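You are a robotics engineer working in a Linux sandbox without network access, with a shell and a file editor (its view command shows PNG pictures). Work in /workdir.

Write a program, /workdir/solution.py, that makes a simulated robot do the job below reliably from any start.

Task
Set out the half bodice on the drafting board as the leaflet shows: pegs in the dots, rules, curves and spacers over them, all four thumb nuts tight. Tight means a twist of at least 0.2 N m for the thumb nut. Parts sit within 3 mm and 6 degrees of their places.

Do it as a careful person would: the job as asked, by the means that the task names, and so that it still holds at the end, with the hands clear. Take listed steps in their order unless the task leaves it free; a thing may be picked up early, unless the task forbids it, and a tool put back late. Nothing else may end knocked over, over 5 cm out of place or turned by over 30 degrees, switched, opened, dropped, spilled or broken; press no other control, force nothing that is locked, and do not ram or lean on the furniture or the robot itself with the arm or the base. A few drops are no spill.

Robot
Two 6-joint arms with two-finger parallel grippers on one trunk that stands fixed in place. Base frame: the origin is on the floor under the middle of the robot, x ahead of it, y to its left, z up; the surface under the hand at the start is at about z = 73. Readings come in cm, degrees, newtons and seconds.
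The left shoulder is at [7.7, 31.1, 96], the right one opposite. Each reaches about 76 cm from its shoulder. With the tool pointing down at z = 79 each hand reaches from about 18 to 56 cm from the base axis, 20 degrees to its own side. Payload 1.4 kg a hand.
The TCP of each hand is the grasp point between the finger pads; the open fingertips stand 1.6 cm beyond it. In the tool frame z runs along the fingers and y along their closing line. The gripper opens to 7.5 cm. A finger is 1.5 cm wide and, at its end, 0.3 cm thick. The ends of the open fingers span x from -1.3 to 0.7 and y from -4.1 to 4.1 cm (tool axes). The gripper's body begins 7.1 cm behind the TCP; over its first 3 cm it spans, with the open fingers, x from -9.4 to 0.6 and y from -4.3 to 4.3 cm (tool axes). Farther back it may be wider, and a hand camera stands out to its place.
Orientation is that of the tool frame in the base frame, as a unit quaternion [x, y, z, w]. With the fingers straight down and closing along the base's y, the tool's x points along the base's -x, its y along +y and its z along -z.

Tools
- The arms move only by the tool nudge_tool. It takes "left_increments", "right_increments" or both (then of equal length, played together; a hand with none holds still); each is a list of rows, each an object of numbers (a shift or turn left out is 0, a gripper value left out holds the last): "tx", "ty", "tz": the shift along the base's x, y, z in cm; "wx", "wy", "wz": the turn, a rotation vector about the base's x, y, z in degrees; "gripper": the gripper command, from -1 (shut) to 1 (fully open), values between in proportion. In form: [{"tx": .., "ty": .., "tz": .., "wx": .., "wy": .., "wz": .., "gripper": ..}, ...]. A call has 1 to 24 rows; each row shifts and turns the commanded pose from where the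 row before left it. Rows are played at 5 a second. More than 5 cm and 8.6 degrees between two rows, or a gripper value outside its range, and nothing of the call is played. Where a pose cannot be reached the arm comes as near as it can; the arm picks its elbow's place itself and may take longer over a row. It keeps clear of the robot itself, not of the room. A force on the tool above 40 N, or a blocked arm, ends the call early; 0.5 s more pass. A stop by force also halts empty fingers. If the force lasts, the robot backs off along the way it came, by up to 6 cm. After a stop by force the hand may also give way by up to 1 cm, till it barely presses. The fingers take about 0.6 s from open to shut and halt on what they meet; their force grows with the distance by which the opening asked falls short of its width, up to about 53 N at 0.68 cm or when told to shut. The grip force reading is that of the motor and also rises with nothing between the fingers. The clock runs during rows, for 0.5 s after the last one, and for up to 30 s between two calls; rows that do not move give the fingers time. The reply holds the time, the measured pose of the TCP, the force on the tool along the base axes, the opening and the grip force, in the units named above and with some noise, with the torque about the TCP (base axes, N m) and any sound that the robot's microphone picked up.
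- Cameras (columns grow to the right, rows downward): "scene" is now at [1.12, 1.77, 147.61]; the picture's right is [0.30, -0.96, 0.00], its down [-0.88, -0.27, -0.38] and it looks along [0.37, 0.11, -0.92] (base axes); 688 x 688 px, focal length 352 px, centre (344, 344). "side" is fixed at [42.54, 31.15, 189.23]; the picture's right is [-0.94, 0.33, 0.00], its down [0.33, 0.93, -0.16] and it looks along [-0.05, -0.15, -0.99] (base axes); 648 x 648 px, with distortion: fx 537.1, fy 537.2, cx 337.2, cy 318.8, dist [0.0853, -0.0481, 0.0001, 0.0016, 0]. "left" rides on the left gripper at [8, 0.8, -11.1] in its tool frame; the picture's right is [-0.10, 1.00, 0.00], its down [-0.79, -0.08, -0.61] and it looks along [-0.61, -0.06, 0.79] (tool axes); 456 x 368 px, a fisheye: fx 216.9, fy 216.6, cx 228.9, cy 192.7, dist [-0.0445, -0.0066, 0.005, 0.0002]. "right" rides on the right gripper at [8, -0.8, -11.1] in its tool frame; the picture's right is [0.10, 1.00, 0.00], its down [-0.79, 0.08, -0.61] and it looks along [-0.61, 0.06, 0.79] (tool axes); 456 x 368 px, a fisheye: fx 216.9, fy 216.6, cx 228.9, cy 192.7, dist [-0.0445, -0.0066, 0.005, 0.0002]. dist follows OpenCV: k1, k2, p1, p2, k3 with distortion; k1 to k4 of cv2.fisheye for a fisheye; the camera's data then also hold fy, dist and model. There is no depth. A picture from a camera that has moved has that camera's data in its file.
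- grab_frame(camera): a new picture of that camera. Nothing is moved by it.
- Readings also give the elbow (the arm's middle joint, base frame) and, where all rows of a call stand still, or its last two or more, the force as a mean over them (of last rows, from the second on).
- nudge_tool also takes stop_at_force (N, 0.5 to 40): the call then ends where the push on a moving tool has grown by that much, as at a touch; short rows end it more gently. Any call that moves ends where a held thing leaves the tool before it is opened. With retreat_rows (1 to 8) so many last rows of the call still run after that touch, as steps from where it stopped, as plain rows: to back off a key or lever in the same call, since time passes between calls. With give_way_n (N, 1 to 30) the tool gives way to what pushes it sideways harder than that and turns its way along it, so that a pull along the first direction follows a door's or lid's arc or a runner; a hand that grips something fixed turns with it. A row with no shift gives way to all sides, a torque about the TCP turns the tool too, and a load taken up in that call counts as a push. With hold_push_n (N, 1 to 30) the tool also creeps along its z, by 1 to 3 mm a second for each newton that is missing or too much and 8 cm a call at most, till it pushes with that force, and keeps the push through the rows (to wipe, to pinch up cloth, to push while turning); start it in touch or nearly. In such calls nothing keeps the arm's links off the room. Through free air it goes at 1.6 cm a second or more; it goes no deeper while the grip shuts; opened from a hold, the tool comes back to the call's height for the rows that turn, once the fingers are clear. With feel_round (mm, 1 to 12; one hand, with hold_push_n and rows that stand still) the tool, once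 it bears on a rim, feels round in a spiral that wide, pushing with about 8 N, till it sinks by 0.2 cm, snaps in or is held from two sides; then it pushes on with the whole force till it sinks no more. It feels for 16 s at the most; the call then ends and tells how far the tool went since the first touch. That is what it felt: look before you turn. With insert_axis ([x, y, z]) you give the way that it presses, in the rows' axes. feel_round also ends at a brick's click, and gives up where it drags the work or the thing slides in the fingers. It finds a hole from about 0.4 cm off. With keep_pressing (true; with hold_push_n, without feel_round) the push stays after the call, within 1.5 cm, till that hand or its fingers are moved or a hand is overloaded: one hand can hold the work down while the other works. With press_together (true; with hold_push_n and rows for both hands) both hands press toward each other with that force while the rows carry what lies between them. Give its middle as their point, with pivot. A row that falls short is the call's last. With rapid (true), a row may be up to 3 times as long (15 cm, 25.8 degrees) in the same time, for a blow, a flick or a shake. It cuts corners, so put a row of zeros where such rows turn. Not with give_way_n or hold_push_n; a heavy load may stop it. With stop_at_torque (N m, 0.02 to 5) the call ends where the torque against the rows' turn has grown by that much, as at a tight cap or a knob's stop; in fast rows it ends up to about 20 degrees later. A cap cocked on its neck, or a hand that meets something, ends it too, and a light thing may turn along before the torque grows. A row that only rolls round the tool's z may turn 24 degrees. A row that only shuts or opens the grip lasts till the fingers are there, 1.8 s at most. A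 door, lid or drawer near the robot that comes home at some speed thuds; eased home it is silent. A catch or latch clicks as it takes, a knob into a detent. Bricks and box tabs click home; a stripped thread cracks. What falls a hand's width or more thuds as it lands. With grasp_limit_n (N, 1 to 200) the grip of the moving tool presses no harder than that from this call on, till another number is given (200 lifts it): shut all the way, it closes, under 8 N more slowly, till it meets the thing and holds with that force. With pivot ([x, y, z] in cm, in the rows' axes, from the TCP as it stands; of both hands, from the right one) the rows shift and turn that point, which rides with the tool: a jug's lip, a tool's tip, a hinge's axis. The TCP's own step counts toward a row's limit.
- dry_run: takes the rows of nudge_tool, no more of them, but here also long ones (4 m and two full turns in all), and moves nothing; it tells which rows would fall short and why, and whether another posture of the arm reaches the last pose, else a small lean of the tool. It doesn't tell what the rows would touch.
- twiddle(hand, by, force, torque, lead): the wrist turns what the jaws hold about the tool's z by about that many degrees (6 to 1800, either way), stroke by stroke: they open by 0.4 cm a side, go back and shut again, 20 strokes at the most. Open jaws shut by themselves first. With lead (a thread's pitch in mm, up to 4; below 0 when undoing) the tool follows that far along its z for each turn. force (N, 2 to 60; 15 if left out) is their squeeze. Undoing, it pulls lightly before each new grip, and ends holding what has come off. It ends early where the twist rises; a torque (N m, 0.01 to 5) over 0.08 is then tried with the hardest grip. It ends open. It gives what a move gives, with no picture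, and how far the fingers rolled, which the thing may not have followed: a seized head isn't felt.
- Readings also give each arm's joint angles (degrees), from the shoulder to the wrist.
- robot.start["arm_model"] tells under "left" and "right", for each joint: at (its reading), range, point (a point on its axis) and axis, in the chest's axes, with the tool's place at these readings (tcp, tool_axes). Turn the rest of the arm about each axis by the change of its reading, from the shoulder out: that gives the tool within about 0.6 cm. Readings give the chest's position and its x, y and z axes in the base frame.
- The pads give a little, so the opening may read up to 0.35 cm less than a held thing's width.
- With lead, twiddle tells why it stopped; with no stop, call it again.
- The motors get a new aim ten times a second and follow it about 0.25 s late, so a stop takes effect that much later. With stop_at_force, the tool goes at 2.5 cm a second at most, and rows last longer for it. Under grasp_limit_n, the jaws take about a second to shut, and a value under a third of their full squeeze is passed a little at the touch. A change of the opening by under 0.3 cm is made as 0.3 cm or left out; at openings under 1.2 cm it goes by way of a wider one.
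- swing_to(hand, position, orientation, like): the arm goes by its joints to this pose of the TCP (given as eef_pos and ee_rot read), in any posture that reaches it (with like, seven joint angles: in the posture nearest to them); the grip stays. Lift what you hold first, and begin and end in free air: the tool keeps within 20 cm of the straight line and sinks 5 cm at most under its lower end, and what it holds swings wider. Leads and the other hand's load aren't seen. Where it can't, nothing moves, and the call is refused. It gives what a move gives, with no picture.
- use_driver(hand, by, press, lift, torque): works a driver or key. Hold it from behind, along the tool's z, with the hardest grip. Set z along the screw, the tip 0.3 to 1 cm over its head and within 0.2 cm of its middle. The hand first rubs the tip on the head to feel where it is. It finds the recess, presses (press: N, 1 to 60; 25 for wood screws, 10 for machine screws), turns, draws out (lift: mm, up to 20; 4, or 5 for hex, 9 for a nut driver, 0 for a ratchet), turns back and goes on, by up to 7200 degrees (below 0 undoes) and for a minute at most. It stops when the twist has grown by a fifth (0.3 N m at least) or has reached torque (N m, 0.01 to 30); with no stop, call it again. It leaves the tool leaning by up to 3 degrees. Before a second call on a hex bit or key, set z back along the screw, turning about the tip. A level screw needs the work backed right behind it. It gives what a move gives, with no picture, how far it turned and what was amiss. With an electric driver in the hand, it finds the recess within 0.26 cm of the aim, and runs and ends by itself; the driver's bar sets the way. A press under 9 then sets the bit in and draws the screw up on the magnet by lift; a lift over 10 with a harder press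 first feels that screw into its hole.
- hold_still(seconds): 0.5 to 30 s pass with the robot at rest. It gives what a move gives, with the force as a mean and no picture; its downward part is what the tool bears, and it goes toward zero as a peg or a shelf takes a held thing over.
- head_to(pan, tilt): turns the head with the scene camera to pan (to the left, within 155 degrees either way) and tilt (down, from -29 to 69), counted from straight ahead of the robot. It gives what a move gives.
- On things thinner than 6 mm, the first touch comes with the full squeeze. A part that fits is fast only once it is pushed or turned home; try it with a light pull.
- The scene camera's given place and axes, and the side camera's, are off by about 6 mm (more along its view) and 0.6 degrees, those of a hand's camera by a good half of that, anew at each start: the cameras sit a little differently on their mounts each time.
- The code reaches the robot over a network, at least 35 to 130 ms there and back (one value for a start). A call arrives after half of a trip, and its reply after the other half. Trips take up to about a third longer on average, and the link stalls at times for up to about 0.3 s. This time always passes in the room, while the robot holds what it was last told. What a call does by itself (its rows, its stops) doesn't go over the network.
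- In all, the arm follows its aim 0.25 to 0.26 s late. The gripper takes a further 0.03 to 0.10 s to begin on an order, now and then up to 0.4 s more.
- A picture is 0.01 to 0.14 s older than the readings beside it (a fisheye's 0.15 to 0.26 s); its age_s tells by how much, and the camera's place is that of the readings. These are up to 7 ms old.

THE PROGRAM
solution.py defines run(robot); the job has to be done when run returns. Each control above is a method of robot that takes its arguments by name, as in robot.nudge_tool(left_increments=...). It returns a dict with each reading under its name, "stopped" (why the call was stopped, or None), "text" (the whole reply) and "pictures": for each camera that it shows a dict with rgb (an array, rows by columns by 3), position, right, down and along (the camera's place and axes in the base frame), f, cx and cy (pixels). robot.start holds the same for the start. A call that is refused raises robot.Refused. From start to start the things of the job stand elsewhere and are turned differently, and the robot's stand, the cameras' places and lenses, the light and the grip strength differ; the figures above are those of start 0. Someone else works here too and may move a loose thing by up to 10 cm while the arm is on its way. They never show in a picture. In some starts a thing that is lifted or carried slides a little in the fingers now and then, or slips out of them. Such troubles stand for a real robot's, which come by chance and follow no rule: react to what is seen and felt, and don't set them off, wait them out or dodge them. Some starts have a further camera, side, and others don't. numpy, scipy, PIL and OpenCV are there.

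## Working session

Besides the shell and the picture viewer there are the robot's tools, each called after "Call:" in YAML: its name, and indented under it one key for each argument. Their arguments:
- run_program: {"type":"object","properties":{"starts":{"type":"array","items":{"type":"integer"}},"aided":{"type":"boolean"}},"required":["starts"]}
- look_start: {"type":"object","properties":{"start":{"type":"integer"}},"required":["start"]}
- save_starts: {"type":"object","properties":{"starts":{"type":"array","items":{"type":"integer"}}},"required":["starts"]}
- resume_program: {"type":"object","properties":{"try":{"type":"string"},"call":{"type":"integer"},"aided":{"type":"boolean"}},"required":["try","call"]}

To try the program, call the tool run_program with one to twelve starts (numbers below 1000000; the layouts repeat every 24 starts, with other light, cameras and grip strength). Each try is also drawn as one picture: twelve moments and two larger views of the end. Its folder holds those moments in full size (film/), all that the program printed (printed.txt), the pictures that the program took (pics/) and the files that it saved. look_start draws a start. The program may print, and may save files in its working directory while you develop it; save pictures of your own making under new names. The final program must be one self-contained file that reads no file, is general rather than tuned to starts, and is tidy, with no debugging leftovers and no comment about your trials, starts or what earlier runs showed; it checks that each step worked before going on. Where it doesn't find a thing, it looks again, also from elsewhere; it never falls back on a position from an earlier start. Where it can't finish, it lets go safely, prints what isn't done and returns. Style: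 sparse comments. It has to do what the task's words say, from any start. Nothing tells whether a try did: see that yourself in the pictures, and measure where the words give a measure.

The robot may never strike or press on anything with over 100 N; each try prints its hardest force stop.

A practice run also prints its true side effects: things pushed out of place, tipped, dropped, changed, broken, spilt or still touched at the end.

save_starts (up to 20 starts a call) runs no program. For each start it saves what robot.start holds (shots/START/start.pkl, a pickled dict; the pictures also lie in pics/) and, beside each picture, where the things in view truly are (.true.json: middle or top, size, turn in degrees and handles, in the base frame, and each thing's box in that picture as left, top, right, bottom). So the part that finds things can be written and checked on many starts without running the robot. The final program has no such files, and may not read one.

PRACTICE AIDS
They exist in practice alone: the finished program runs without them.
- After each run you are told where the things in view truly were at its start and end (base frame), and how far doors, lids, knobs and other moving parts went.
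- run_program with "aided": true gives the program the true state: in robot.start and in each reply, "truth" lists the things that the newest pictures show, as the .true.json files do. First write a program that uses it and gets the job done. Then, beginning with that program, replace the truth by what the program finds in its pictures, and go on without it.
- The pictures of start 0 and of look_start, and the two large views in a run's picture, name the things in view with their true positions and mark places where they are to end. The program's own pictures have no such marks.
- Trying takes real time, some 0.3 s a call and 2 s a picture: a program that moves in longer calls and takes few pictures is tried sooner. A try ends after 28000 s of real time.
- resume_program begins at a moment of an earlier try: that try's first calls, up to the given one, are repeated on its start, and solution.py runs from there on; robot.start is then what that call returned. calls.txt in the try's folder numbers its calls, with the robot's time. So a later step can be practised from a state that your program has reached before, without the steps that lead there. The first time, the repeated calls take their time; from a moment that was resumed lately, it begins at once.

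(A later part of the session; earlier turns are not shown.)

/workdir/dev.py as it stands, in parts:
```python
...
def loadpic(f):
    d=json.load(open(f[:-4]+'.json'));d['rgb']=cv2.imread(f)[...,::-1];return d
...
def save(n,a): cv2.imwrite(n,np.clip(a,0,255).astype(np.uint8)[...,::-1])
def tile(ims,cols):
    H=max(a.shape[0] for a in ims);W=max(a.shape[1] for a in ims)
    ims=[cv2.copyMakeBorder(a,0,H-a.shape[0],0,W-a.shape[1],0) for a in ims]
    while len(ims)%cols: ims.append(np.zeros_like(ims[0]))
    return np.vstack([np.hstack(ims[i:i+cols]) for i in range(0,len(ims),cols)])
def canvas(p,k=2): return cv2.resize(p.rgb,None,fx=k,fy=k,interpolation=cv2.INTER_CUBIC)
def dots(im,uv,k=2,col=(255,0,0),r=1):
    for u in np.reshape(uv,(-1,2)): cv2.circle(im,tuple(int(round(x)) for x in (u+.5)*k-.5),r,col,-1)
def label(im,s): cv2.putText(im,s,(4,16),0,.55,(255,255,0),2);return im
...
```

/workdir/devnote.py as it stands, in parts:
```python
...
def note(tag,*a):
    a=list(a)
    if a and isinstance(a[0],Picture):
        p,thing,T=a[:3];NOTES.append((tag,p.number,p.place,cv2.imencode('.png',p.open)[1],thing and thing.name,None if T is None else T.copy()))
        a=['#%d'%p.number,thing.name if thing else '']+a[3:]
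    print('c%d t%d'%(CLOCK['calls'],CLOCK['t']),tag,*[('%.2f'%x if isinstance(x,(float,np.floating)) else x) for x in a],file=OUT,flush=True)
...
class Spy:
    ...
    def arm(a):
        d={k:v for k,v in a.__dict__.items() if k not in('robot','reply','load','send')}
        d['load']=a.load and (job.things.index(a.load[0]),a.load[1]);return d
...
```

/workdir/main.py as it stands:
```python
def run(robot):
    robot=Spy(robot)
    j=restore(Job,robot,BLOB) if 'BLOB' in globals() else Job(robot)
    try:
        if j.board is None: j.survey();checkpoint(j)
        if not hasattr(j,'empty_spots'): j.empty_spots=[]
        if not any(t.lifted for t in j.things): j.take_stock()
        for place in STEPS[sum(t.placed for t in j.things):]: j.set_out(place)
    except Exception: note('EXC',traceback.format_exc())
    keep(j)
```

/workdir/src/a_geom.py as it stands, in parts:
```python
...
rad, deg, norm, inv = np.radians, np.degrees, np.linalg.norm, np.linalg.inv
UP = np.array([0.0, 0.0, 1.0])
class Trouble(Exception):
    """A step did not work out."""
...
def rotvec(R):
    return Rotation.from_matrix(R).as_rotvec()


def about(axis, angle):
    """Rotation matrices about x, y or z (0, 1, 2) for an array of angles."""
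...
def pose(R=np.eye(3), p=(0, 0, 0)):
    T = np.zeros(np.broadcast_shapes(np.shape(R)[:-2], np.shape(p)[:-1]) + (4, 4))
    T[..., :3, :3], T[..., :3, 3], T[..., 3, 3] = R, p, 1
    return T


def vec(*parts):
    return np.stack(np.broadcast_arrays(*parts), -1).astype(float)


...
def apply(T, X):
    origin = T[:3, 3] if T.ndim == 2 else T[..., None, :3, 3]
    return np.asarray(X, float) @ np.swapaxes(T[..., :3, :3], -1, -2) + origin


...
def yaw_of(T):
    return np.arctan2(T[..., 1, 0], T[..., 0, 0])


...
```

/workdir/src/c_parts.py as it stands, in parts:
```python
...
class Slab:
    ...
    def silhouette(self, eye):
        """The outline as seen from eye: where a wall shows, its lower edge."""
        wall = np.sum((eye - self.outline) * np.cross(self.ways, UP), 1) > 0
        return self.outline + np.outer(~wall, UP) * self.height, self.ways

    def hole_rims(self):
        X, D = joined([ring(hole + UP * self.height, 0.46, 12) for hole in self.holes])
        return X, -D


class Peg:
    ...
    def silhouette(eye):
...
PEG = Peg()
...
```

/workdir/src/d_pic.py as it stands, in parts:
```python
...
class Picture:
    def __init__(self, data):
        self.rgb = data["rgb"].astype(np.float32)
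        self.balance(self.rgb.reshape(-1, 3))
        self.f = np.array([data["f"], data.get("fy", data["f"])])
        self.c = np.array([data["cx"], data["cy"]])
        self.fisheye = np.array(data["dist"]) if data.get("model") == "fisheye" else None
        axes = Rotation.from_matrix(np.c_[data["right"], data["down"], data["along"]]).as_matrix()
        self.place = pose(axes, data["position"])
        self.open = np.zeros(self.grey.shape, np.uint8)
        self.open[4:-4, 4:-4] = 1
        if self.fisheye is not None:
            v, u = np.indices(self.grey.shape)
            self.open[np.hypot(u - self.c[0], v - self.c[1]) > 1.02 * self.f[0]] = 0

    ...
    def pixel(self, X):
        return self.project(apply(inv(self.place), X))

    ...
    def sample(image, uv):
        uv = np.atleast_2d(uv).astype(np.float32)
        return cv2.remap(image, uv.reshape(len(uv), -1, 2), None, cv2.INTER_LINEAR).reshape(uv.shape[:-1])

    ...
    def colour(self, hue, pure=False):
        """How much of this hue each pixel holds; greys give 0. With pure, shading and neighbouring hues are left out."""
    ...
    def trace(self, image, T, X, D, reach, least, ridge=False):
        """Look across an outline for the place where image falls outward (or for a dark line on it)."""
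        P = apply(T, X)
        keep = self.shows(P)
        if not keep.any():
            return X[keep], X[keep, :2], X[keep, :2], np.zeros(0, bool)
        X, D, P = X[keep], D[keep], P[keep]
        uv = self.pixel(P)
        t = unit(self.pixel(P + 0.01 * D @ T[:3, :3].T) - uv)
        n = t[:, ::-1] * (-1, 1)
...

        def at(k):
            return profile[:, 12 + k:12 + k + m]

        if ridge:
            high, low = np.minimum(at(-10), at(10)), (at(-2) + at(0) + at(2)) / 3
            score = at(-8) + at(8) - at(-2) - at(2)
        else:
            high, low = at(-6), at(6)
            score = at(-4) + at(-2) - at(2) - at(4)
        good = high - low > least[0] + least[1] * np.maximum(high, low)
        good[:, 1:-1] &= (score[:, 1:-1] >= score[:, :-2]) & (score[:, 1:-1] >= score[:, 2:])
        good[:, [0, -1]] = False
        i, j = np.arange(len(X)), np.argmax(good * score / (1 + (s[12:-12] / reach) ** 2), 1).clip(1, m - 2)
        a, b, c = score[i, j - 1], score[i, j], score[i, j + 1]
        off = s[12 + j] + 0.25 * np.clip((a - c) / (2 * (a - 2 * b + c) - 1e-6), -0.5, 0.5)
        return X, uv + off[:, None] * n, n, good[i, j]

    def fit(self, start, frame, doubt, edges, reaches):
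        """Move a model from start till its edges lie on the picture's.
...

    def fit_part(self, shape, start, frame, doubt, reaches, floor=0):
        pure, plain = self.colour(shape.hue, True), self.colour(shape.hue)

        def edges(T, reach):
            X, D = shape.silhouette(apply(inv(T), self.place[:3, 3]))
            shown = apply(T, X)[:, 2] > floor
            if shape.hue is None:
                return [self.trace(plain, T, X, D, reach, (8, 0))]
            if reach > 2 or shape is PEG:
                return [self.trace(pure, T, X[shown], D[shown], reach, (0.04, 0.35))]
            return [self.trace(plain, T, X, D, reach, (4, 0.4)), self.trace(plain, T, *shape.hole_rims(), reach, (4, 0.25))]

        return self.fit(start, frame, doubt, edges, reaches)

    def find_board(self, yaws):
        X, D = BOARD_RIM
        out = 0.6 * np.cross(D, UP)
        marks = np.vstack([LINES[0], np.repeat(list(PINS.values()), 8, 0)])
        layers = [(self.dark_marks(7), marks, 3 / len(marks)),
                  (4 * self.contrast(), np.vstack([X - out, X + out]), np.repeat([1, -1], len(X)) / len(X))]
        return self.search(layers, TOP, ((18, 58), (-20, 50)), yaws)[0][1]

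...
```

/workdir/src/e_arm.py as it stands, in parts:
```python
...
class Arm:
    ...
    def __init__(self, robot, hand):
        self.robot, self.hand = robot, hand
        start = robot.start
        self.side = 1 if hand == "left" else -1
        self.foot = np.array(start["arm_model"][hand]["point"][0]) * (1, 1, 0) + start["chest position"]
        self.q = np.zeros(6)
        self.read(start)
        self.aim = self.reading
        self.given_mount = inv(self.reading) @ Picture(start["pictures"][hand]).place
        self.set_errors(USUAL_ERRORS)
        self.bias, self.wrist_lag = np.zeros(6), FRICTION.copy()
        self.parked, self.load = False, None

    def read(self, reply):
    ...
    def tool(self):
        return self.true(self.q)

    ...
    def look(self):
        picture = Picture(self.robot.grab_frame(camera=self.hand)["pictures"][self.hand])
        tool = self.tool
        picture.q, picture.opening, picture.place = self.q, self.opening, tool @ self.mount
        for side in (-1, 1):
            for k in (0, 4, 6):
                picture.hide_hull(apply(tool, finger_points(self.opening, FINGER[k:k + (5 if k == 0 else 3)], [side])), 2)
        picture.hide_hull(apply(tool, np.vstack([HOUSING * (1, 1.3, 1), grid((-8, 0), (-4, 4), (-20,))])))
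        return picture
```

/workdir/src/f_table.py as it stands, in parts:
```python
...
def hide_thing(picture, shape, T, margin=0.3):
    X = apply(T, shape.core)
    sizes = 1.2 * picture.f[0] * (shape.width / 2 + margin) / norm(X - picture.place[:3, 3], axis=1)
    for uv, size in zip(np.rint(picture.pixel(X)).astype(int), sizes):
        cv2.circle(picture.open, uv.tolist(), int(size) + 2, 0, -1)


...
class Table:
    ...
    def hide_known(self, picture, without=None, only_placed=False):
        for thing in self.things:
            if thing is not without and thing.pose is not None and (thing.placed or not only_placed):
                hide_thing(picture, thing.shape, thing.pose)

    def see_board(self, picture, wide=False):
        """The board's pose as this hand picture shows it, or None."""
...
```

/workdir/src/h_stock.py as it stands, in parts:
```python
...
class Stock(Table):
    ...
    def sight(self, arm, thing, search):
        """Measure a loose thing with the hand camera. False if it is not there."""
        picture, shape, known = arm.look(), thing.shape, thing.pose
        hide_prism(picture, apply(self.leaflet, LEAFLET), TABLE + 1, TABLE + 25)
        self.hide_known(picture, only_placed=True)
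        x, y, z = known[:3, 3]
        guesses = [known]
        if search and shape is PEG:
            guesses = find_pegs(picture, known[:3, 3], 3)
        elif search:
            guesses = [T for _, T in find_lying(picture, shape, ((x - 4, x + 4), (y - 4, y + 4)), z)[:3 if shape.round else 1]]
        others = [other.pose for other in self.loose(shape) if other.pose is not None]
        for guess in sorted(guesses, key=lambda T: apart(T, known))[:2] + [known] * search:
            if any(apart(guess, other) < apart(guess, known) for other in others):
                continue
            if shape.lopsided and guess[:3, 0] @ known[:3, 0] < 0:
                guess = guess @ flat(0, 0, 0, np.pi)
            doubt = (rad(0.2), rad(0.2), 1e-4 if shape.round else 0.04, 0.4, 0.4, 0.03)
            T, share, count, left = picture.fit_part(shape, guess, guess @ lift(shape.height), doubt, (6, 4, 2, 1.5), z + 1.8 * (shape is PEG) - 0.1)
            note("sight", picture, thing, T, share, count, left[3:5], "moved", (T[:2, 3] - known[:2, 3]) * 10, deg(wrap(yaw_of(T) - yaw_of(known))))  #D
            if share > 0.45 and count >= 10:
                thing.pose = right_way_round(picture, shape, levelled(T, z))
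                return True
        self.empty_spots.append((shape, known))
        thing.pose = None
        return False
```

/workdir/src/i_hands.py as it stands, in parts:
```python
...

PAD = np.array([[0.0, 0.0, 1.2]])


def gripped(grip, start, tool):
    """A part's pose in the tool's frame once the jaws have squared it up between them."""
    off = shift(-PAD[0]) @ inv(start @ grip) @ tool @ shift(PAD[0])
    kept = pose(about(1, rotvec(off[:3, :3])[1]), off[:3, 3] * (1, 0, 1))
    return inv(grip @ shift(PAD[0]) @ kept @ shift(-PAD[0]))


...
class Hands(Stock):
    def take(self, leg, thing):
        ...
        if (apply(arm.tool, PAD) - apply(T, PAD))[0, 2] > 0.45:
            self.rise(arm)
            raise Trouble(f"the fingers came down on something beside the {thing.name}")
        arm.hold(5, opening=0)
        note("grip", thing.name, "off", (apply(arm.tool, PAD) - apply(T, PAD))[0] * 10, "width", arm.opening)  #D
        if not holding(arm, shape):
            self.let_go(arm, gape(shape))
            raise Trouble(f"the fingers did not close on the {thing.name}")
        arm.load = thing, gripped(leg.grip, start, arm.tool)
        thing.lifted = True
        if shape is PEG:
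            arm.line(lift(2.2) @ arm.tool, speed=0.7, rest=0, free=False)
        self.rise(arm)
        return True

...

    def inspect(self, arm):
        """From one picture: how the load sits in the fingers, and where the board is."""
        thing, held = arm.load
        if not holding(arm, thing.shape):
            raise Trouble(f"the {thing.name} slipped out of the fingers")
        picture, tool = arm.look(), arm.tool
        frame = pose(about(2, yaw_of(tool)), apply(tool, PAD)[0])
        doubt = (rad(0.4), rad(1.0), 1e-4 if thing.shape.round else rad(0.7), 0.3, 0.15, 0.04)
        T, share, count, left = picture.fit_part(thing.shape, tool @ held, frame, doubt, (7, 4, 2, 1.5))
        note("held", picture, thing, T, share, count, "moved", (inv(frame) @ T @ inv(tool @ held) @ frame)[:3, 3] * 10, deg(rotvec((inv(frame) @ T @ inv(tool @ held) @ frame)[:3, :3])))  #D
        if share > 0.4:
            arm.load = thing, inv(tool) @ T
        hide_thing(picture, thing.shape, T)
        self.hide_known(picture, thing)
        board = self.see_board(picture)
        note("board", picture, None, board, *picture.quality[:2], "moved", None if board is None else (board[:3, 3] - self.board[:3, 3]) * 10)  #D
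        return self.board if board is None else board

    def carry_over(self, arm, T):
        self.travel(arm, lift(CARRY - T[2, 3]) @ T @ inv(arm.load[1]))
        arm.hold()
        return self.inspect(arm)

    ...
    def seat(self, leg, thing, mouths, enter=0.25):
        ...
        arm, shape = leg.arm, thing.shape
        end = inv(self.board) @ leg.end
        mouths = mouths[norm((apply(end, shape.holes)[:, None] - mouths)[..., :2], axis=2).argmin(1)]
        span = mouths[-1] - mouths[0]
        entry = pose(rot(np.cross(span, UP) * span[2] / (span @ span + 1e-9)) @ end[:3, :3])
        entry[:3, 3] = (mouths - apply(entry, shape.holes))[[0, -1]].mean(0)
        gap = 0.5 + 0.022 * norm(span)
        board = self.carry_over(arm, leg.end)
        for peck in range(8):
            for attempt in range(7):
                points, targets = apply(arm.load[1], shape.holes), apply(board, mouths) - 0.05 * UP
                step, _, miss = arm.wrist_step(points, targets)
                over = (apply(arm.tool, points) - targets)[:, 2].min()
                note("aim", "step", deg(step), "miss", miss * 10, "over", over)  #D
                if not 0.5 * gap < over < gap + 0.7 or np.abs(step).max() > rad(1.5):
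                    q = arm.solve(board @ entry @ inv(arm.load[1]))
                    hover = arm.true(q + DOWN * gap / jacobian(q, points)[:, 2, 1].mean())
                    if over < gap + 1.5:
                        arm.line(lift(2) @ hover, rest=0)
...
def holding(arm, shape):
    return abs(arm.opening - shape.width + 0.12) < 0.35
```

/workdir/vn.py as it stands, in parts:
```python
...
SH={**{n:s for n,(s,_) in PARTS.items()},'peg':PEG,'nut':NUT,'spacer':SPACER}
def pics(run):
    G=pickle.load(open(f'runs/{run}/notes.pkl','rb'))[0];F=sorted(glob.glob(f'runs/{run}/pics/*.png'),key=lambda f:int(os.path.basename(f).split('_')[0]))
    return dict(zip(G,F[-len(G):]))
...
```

View /workdir/v/a.png

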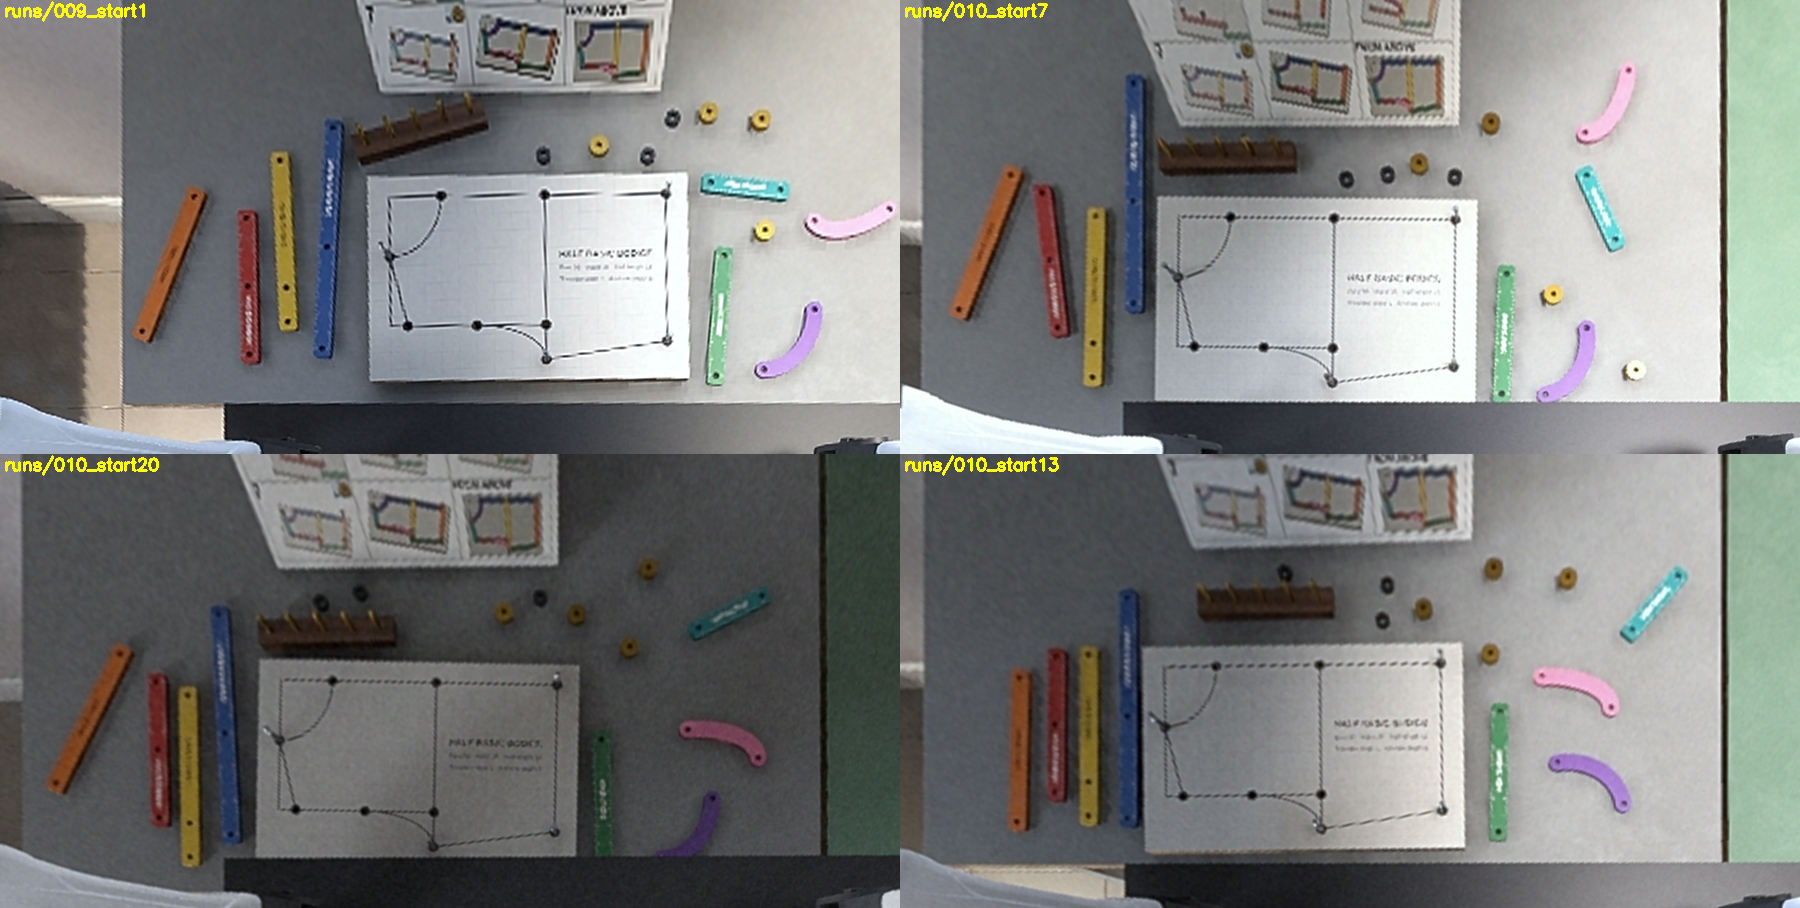

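```bash
cd /workdir && cat > an23.py <<'E'
from vn import *
run=sys.argv[1];nums=list(map(int,sys.argv[2:]));N=pickle.load(open(f'runs/{run}/notes.pkl','rb'))[1];P=pics(run);ims=[];k=5
for tag,m,place,op,name,T in N:
    if m not in nums or name is None: continue
    p=Picture(loadpic(P[m]));p.place=place;p.open=cv2.imdecode(op,0);sh=SH[name]
    im=canvas(p,k);mask=cv2.resize(p.open,None,fx=k,fy=k,interpolation=0)
    c=p.colour(sh.hue,True);c=cv2.resize(c*255/c[80:220,170:290].max(),None,fx=k,fy=k)[...,None]*np.ones(3,np.float32)
    c[mask==0,2]+=70
    for a in (im,c):
        dots(a,p.pixel(apply(T,sh.silhouette(apply(inv(T),place[:3,3]))[0])),k,(255,0,0),1);ims.append(label(a[90*k:215*k,185*k:275*k].copy(),str(m)))
save('v/a.png',tile(ims,4))
E
python3 an23.py 018_start0 134 136
```

```text
(no output)
```

View /workdir/v/a.png

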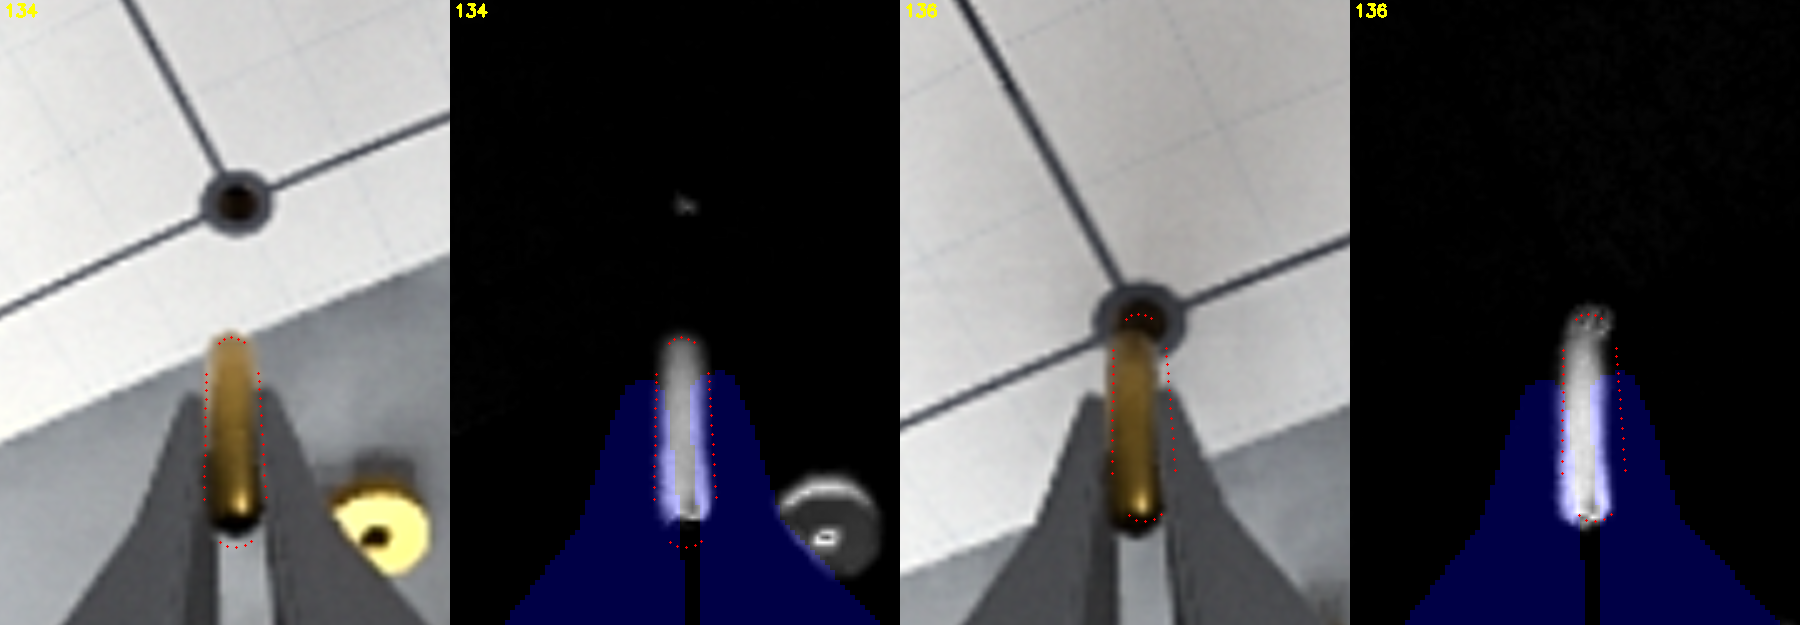

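```bash
cd /workdir && python3 - <<'E'
s=open('src/d_pic.py').read()
s=s.replace('''        return cv2.remap(image, uv.reshape(len(uv), -1, 2), None, cv2.INTER_LINEAR).reshape(uv.shape[:-1])''','''        return cv2.remap(image, uv.reshape(len(uv), -1, 2), None, cv2.INTER_LINEAR).reshape(uv.shape[:-1] + image.shape[2:])''')
s=s.replace('''        """Look across an outline for the place where image falls outward (or for a dark line on it)."""''','''        """Look across an outline for where image falls outward, for a dark line, or for any change in a colour image."""''')
s=s.replace('''        else:
            high, low = at(-6), at(6)
''','''        elif image.ndim == 3:
            high, low = norm(at(-6) - at(6), axis=2), 0
            score = norm(at(-3) + at(-1) - at(1) - at(3), axis=2)
        else:
            high, low = at(-6), at(6)
''')
a=s.index("    def fit_part(self");b=s.index("    def find_board")
s=s[:a]+'''    def fit_part(self, shape, start, frame, doubt, reaches, floor=0):
        own = self.colour(shape.hue, True)

        def edges(T, reach):
            X, D = shape.silhouette(apply(inv(T), self.place[:3, 3]))
            shown = apply(T, X)[:, 2] > floor
            X, D = X[shown], D[shown]
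            if reach > 3:
                return [self.trace(own, T, X, D, reach, (8, 0) if shape.hue is None else (0.04, 0.35))]
            holes = [] if shape is PEG else [self.trace(self.rgb, T, *shape.hole_rims(), reach, (12, 0))]
            return [self.trace(self.rgb, T, X, D, reach, (12, 0))] + holes

        return self.fit(start, frame, doubt, edges, reaches)

'''+s[b:]
s=s.replace("        self.open[4:-4, 4:-4] = 1\n","        self.open[4:-4, 4:-4] = 1\n")
open('src/d_pic.py','w').write(s)
E
cat > an24.py <<'E'
from vn import *
for run in sys.argv[1:]:
  N=pickle.load(open(f'runs/{run}/notes.pkl','rb'))[1];P=pics(run);ck=list(pickle.load(open(f'runs/{run}/cks.pkl','rb')).values())[-1];A=ck['arms'][0];last=-99;first=None
  for tag,m,place,op,name,T in N:
    if tag=='sight': first=None
    if tag!='held': continue
    p=Picture(loadpic(P[m]));p.place=place;tool=place@inv(A['mount'])
    if first is None: first=inv(tool)@T;print(run,'new',first[:3,3])
    frame=pose(about(2,yaw_of(tool)),apply(tool,PAD)[0]);doubt=(rad(0.4), rad(1.5), 1e-4, 0.2, 0.1, 0.04)
    T2,sh,c,l=p.fit_part(PEG,tool@first,frame,doubt,(3,2,1.5));H=inv(tool)@T2
    print(m,'%.2f'%sh,c,'tip',H[:3,3]*10,'top',apply(H,4.6*UP)*10,end=' | ' if m%2 else '\n')
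E
python3 an24.py 013_start0 017_start0 018_start0 | cut -c1-400 | head -50
```

```text
013_start0 new [ 1.48 -0.01  4.5 ]
115 0.87 33 tip [14.68  0.07 45.08] top [-0.87  0.21  1.78] | 117 0.82 31 tip [15.26  0.06 44.79] top [-0.73  0.21  1.66] | 123 0.76 29 tip [14.35 -0.01 45.22] top [-0.92  0.19  1.83] | 017_start0 new [0.48 0.01 4.63]
110 0.82 31 tip [ 5.13 -0.09 46.19] top [-1.98  0.19  0.75]
112 0.71 27 tip [ 4.06 -0.08 46.36] top [-3.01  0.2   0.91]
114 0.74 28 tip [ 4.25 -0.07 46.35] top [-2.71  0.23  0.88]
017_start0 new [ 0.04 -0.01  4.47]
132 0.53 20 tip [ 0.96  0.13 44.77] top [ 1.37  0.19 -1.22]
134 0.68 26 tip [ 0.16  0.01 44.8 ] top [ 1.29  0.1  -1.19]
143 0.71 27 tip [ 0.6   0.06 44.79] top [ 1.35  0.13 -1.21] | 146 0.71 27 tip [ 1.19  0.15 44.77] top [ 1.35  0.18 -1.23]
148 0.66 25 tip [ 1.18  0.12 44.77] top [ 1.39  0.16 -1.23]
017_start0 new [-0.09  0.01  4.44]
170 0.76 29 tip [-0.24 -0.03 44.45] top [-0.46  0.08 -1.55]
172 0.74 28 tip [ 0.1  -0.04 44.44] top [-0.49  0.07 -1.56]
177 0.66 25 tip [-0.13 -0.01 44.44] top [-0.45  0.06 -1.56] | 181 0.71 27 tip [ 0.1  -0.04 44.44] top [-0.49  0.09 -1.55] | 186 0.68 26 tip [ 0.11 -0.02 44.44] top [-0.5   0.07 -1.56]
018_start0 new [ 0.55 -0.03  4.45]
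108 0.76 29 tip [ 6.18 -0.03 44.43] top [-1.53 -0.01 -0.92]
110 0.74 28 tip [ 5.11  0.08 44.66] top [-1.69  0.08 -0.83]
115 0.68 26 tip [ 6.2   0.13 44.44] top [-1.79  0.15 -0.86] | 018_start0 new [-0.28 -0.01  4.27]
134 0.84 32 tip [-1.83 -0.4  42.79] top [-1.41 -0.41 -3.2 ]
136 0.84 32 tip [-1.46 -0.14 42.75] top [-1.27 -0.24 -3.25]
145 0.82 31 tip [-1.87 -0.34 42.75] top [-1.4  -0.4  -3.25] | 149 0.76 29 tip [-2.12 -0.28 42.76] top [-1.51 -0.39 -3.24] | 152 0.76 29 tip [-2.13 -0.33 42.75] top [-1.54 -0.42 -3.24]
154 0.79 30 tip [-2.08 -0.29 42.75] top [-1.49 -0.39 -3.25]
159 0.79 30 tip [-1.92 -0.19 42.77] top [-1.44 -0.27 -3.22] | 161 0.76 29 tip [-1.96 -0.26 42.75] top [-1.5  -0.38 -3.25] | 164 0.82 31 tip [-1.98 -0.32 42.75] top [-1.51 -0.45 -3.25]
166 0.76 29 tip [-2.   -0.27 42.74] top [-1.47 -0.34 -3.25]
169 0.79 30 tip [-1.98 -0.26 42.74] top [-1.46 -0.36 -3.25] | 176 0.76 29 tip [-1.99 -0.27 42.74] top [-1.47 -0.37 -3.25]
181 0.82 31 tip [-1.95 -0.17 42.77] top [-1.44 -0.24 -3.22] | 183 0.74 28 tip [-2.22 -0.34 42.75] top [-1.55 -0.45 -3.25] | 185 0.76 29 tip [-2.16 -0.33 42.75] top [-1.51 -0.39 -3.25] | 190 0.84 32 tip [-1.99 -0.23 42.77] top [-1.46 -0.34 -3.23]
192 0.74 28 tip [-2.27 -0.32 42.75] top [-1.52 -0.4  -3.25]
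200 0.76 29 tip [-2.13 -0.29 42.74] top [-1.49 -0.36 -3.26]
205 0.76 29 tip [-2.17 -0.24 42.77] top [-1.47 -0.33 -3.23] | 207 0.74 28 tip [-2.24 -0.33 42.74] top [-1.5  -0.43 -3.25] | 212 0.76 29 tip [-2.46 -0.41 42.74] top [-1.56 -0.49 -3.25]
217 0.79 30 tip [-2.25 -0.27 42.75] top [-1.47 -0.38 -3.24] | 219 0.74 28 tip [-2.25 -0.28 42.74] top [-1.47 -0.36 -3.25] | 224 0.76 29 tip [-2.21 -0.23 42.77] top [-1.47 -0.32 -3.23]
226 0.76 29 tip [-2.46 -0.37 42.75] top [-1.54 -0.46 -3.25]
236 0.79 30 tip [-2.42 -0.36 42.74] top [-1.53 -0.45 -3.25]
241 0.76 29 tip [-2.21 -0.26 42.76] top [-1.49 -0.38 -3.24] | 
```

```bash
cd /workdir && python3 - <<'E'
s=open('src/e_arm.py').read()
s=s.replace("        picture.q, picture.opening, picture.place = self.q, self.opening, tool @ self.mount\n        for side in (-1, 1):","        picture.q, picture.opening, picture.place = self.q, self.opening, tool @ self.mount\n        picture.whole = picture.open.copy()\n        for side in (-1, 1):")
s=s.replace("self.parked, self.load = False, None","self.parked, self.load, self.gripped = False, None, None")
open('src/e_arm.py','w').write(s)
s=open('src/i_hands.py').read()
s=s.replace("        arm.load = thing, gripped(leg.grip, start, arm.tool)\n","        arm.gripped = gripped(leg.grip, start, arm.tool)\n        arm.load = thing, arm.gripped\n")
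a=s.index("    def inspect(self");b=s.index("    def carry_over")
s=s[:a]+'''    def see_load(self, arm, picture):
        """Measure how the load sits in the fingers; it may have slid or tipped between the pads."""
        thing, tool, fingers = arm.load[0], arm.tool, picture.open
        shape = thing.shape
        if shape is PEG:
            picture.open = picture.whole
        frame = pose(about(2, yaw_of(tool)), apply(tool, PAD)[0])
        doubt = (rad(0.4), rad(1.2), 1e-4 if shape.round else rad(0.7), 0.2, 0.1, 0.04)
        fits = []
        for slide, tip in SLIDES:
            start = frame @ pose(about(1, rad(tip)), (slide, 0, 0)) @ inv(frame) @ tool @ arm.gripped
            T, share, count, _ = picture.fit_part(shape, start, frame, doubt, (3, 2, 1.5))
            fits.append((count - (3 + 0.03 * count) * bool(fits), share, T))
        best = max(fits, key=lambda fit: fit[0])
        _, share, T = best
        note("held", picture, thing, T, share, best[0], [k for k, f in enumerate(fits) if f is best], "moved", (inv(frame) @ T @ inv(tool @ arm.gripped) @ frame)[:3, 3] * 10, deg(rotvec((inv(frame) @ T @ inv(tool @ arm.gripped) @ frame)[:3, :3])))  #D
        if share > 0.45:
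            arm.load = thing, inv(tool) @ T
            if best is not fits[0]:
                arm.gripped = arm.load[1]
        picture.open = fingers

    def inspect(self, arm):
        """From one picture: how the load sits in the fingers, and where the board is."""
        thing = arm.load[0]
        if not holding(arm, thing.shape):
            raise Trouble(f"the {thing.name} slipped out of the fingers")
        picture = arm.look()
        self.see_load(arm, picture)
        hide_thing(picture, thing.shape, arm.tool @ arm.load[1])
        self.hide_known(picture, thing)
        board = self.see_board(picture)
        note("board", picture, None, board, *picture.quality[:2], "moved", None if board is None else (board[:3, 3] - self.board[:3, 3]) * 10)  #D
        return self.board if board is None else board

'''+s[b:]
s=s.replace("PAD = np.array([[0.0, 0.0, 1.2]])\n","PAD = np.array([[0.0, 0.0, 1.2]])\nSLIDES = [(0, 0), (0.4, 0), (-0.4, 0), (0.8, 0), (-0.8, 0), (0, 6), (0, -6)]\nPECKS = vec((0, 0, 1, -1, 0, 0, 2, -2), (0, 0, 0, 0, 0.8, -0.8, 0, 0), 0) * 0.12\n")
s=s.replace("        for peck in range(8):","        for peck in PECKS @ about(2, yaw_of(arm.tool)).T:").replace("apply(board, mouths) - 0.05 * UP","apply(board, mouths) - 0.05 * UP + peck")
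open('src/i_hands.py','w').write(s)
s=open('src/h_stock.py').read()
s=s.replace("doubt, (6, 4, 2, 1.5), z + 1.8","doubt, (6, 4, 2.5, 1.5), z + 1.8")
open('src/h_stock.py','w').write(s)
E
cat > ln.sh <<'E'
#!/bin/sh
# short log: ln.sh run
grep -v ' held \| board \|CHECK\| aim \| down \| stock ' runs/$1/notes.txt | cut -c1-170
E
chmod +x ln.sh; python3 ck.py 018_start0 95; ./mk.sh devnote.py blob.py main.py
```

```text
(no output)
```

Call:
resume_program:
  try: "018_start0"
  call: 95

```text
start 0: the program ran to its end; ended at 458 s after 166 calls; force stops 0; side effects: df peg0 is still touched; picture: runs/019_start0/film.png
truly, at the start (base frame, cm): drafting board middle [31.7, 17.3, 75.9], turned -93.0 degrees; brass peg middle [52.7, 38.1, 75.8], turned 99.0 degrees; brass peg middle [53.3, 34.2, 75.8], turned 99.0 degrees; brass peg middle [53.9, 30.2, 75.8], turned 99.0 degrees; brass peg middle [54.5, 26.3, 75.8], turned 99.0 degrees; brass peg middle [55.1, 22.3, 75.8], turned 99.0 degrees; blue centre line rule middle [34.4, 45.2, 73.4], turned -3.0 degrees; red armhole line rule middle [27.7, 58.7, 73.4], turned -7.0 degrees; green side seam rule middle [27.6, -11.7, 73.4], turned -6.0 degrees; yellow chest line rule middle [29.1, 51.3, 73.4], turned 178.0 degrees; orange waist line rule middle [42.0, 66.0, 73.4], turned 8.0 degrees; purple neckline curve middle [21.8, -23.1, 73.4], turned -95.0 degrees; teal shoulder rule middle [45.5, -26.1, 73.4], turned -92.0 degrees; pink armhole curve middle [34.3, -23.6, 73.4], turned -97.0 degrees; black spacer middle [56.1, 1.0, 73.4], turned 151.0 degrees; black spacer middle [58.7, -17.0, 73.4], turned 103.0 degrees
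truly, at the end (base frame, cm): drafting board middle [31.7, 17.3, 75.9], turned -93.0 degrees; brass peg middle [43.3, 29.5, 79.9], turned 43.0 degrees; brass peg middle [53.1, 34.2, 75.8], turned 99.0 degrees; brass peg middle [53.8, 30.2, 75.8], turned 99.0 degrees; brass peg middle [54.4, 26.3, 75.8], turned 99.0 degrees; brass peg middle [55.1, 22.3, 75.8], turned 99.0 degrees; blue centre line rule middle [34.4, 45.2, 73.4], turned -3.0 degrees; red armhole line rule middle [27.7, 58.7, 73.4], turned -7.0 degrees; green side seam rule middle [27.6, -11.7, 73.4], turned -6.0 degrees; yellow chest line rule middle [29.1, 51.3, 73.4], turned 178.0 degrees; orange waist line rule middle [42.0, 66.0, 73.4], turned 8.0 degrees; purple neckline curve middle [21.8, -23.1, 73.4], turned -95.0 degrees; teal shoulder rule middle [45.5, -26.1, 73.4], turned -92.0 degrees; pink armhole curve middle [34.3, -23.6, 73.4], turned -97.0 degrees; black spacer middle [56.1, 1.0, 73.4], turned 151.0 degrees; black spacer middle [58.7, -17.0, 73.4], turned 103.0 degrees
```

```bash
cd /workdir; ./ln.sh 019_start0
```

```text
c96 t0 PLAN the peg at the neck point left True 0.97 tilt 10.00 [ 10.  55.  69.  50. -10. -48.] [ -2.  38. 101.  32.  -2.   2.]
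c100 t250 sight #100 peg 0.87 20 [0.03 0.04] moved [1.78 1.04] 0.00
c102 t252 sight #102 peg 0.83 19 [0.03 0.04] moved [-0.46 -0.15] 0.00
c104 t256 grip peg off [ 1.23 -0.36  0.89] width 0.66
c135 t298 dip 0.09 [ 0.27 -0.4 ] [-4.9, 0.3, 5.9]
c166 t339 dip 0.07 [-0.39 -0.06] [-4.1, 0.6, 5.1]
c191 t372 dip 0.10 [-0.27  0.04] [-5.8, -0.2, 6.8]
c201 t383 dip 0.68 [3.37 0.36] [-4.8, 0.6, 2.2]
c218 t405 dip 0.45 [3.64 0.1 ] [-3.4, 0.7, 1.9]
c230 t420 dip 0.71 [ 4.89 -0.3 ] [-1.1, 0.6, 3.1]
c245 t438 dip 0.11 [0.49 0.  ] [-5.4, 0.9, 6.8]
c259 t456 dip 0.09 [-0.19 -0.16] [-3.5, 0.1, 6.4]
c261 t458 EXC Traceback (most recent call last):
  File "solution.py", line 1511, in run
    for place in STEPS[sum(t.placed for t in j.things):]: j.set_out(place)
                                                          ~~~~~~~~~^^^^^^^
  File "solution.py", line 1448, in set_out
    if self.bring(place):
       ~~~~~~~~~~^^^^^^^
  File "solution.py", line 1437, in bring
    self.seat(leg, thing, place.mouths)
    ~~~~~~~~~^^^^^^^^^^^^^^^^^^^^^^^^^^
  File "solution.py", line 1393, in seat
    raise Trouble(f"the {thing.name} does not go on")
<run_path>.Trouble: the peg does not go on
```

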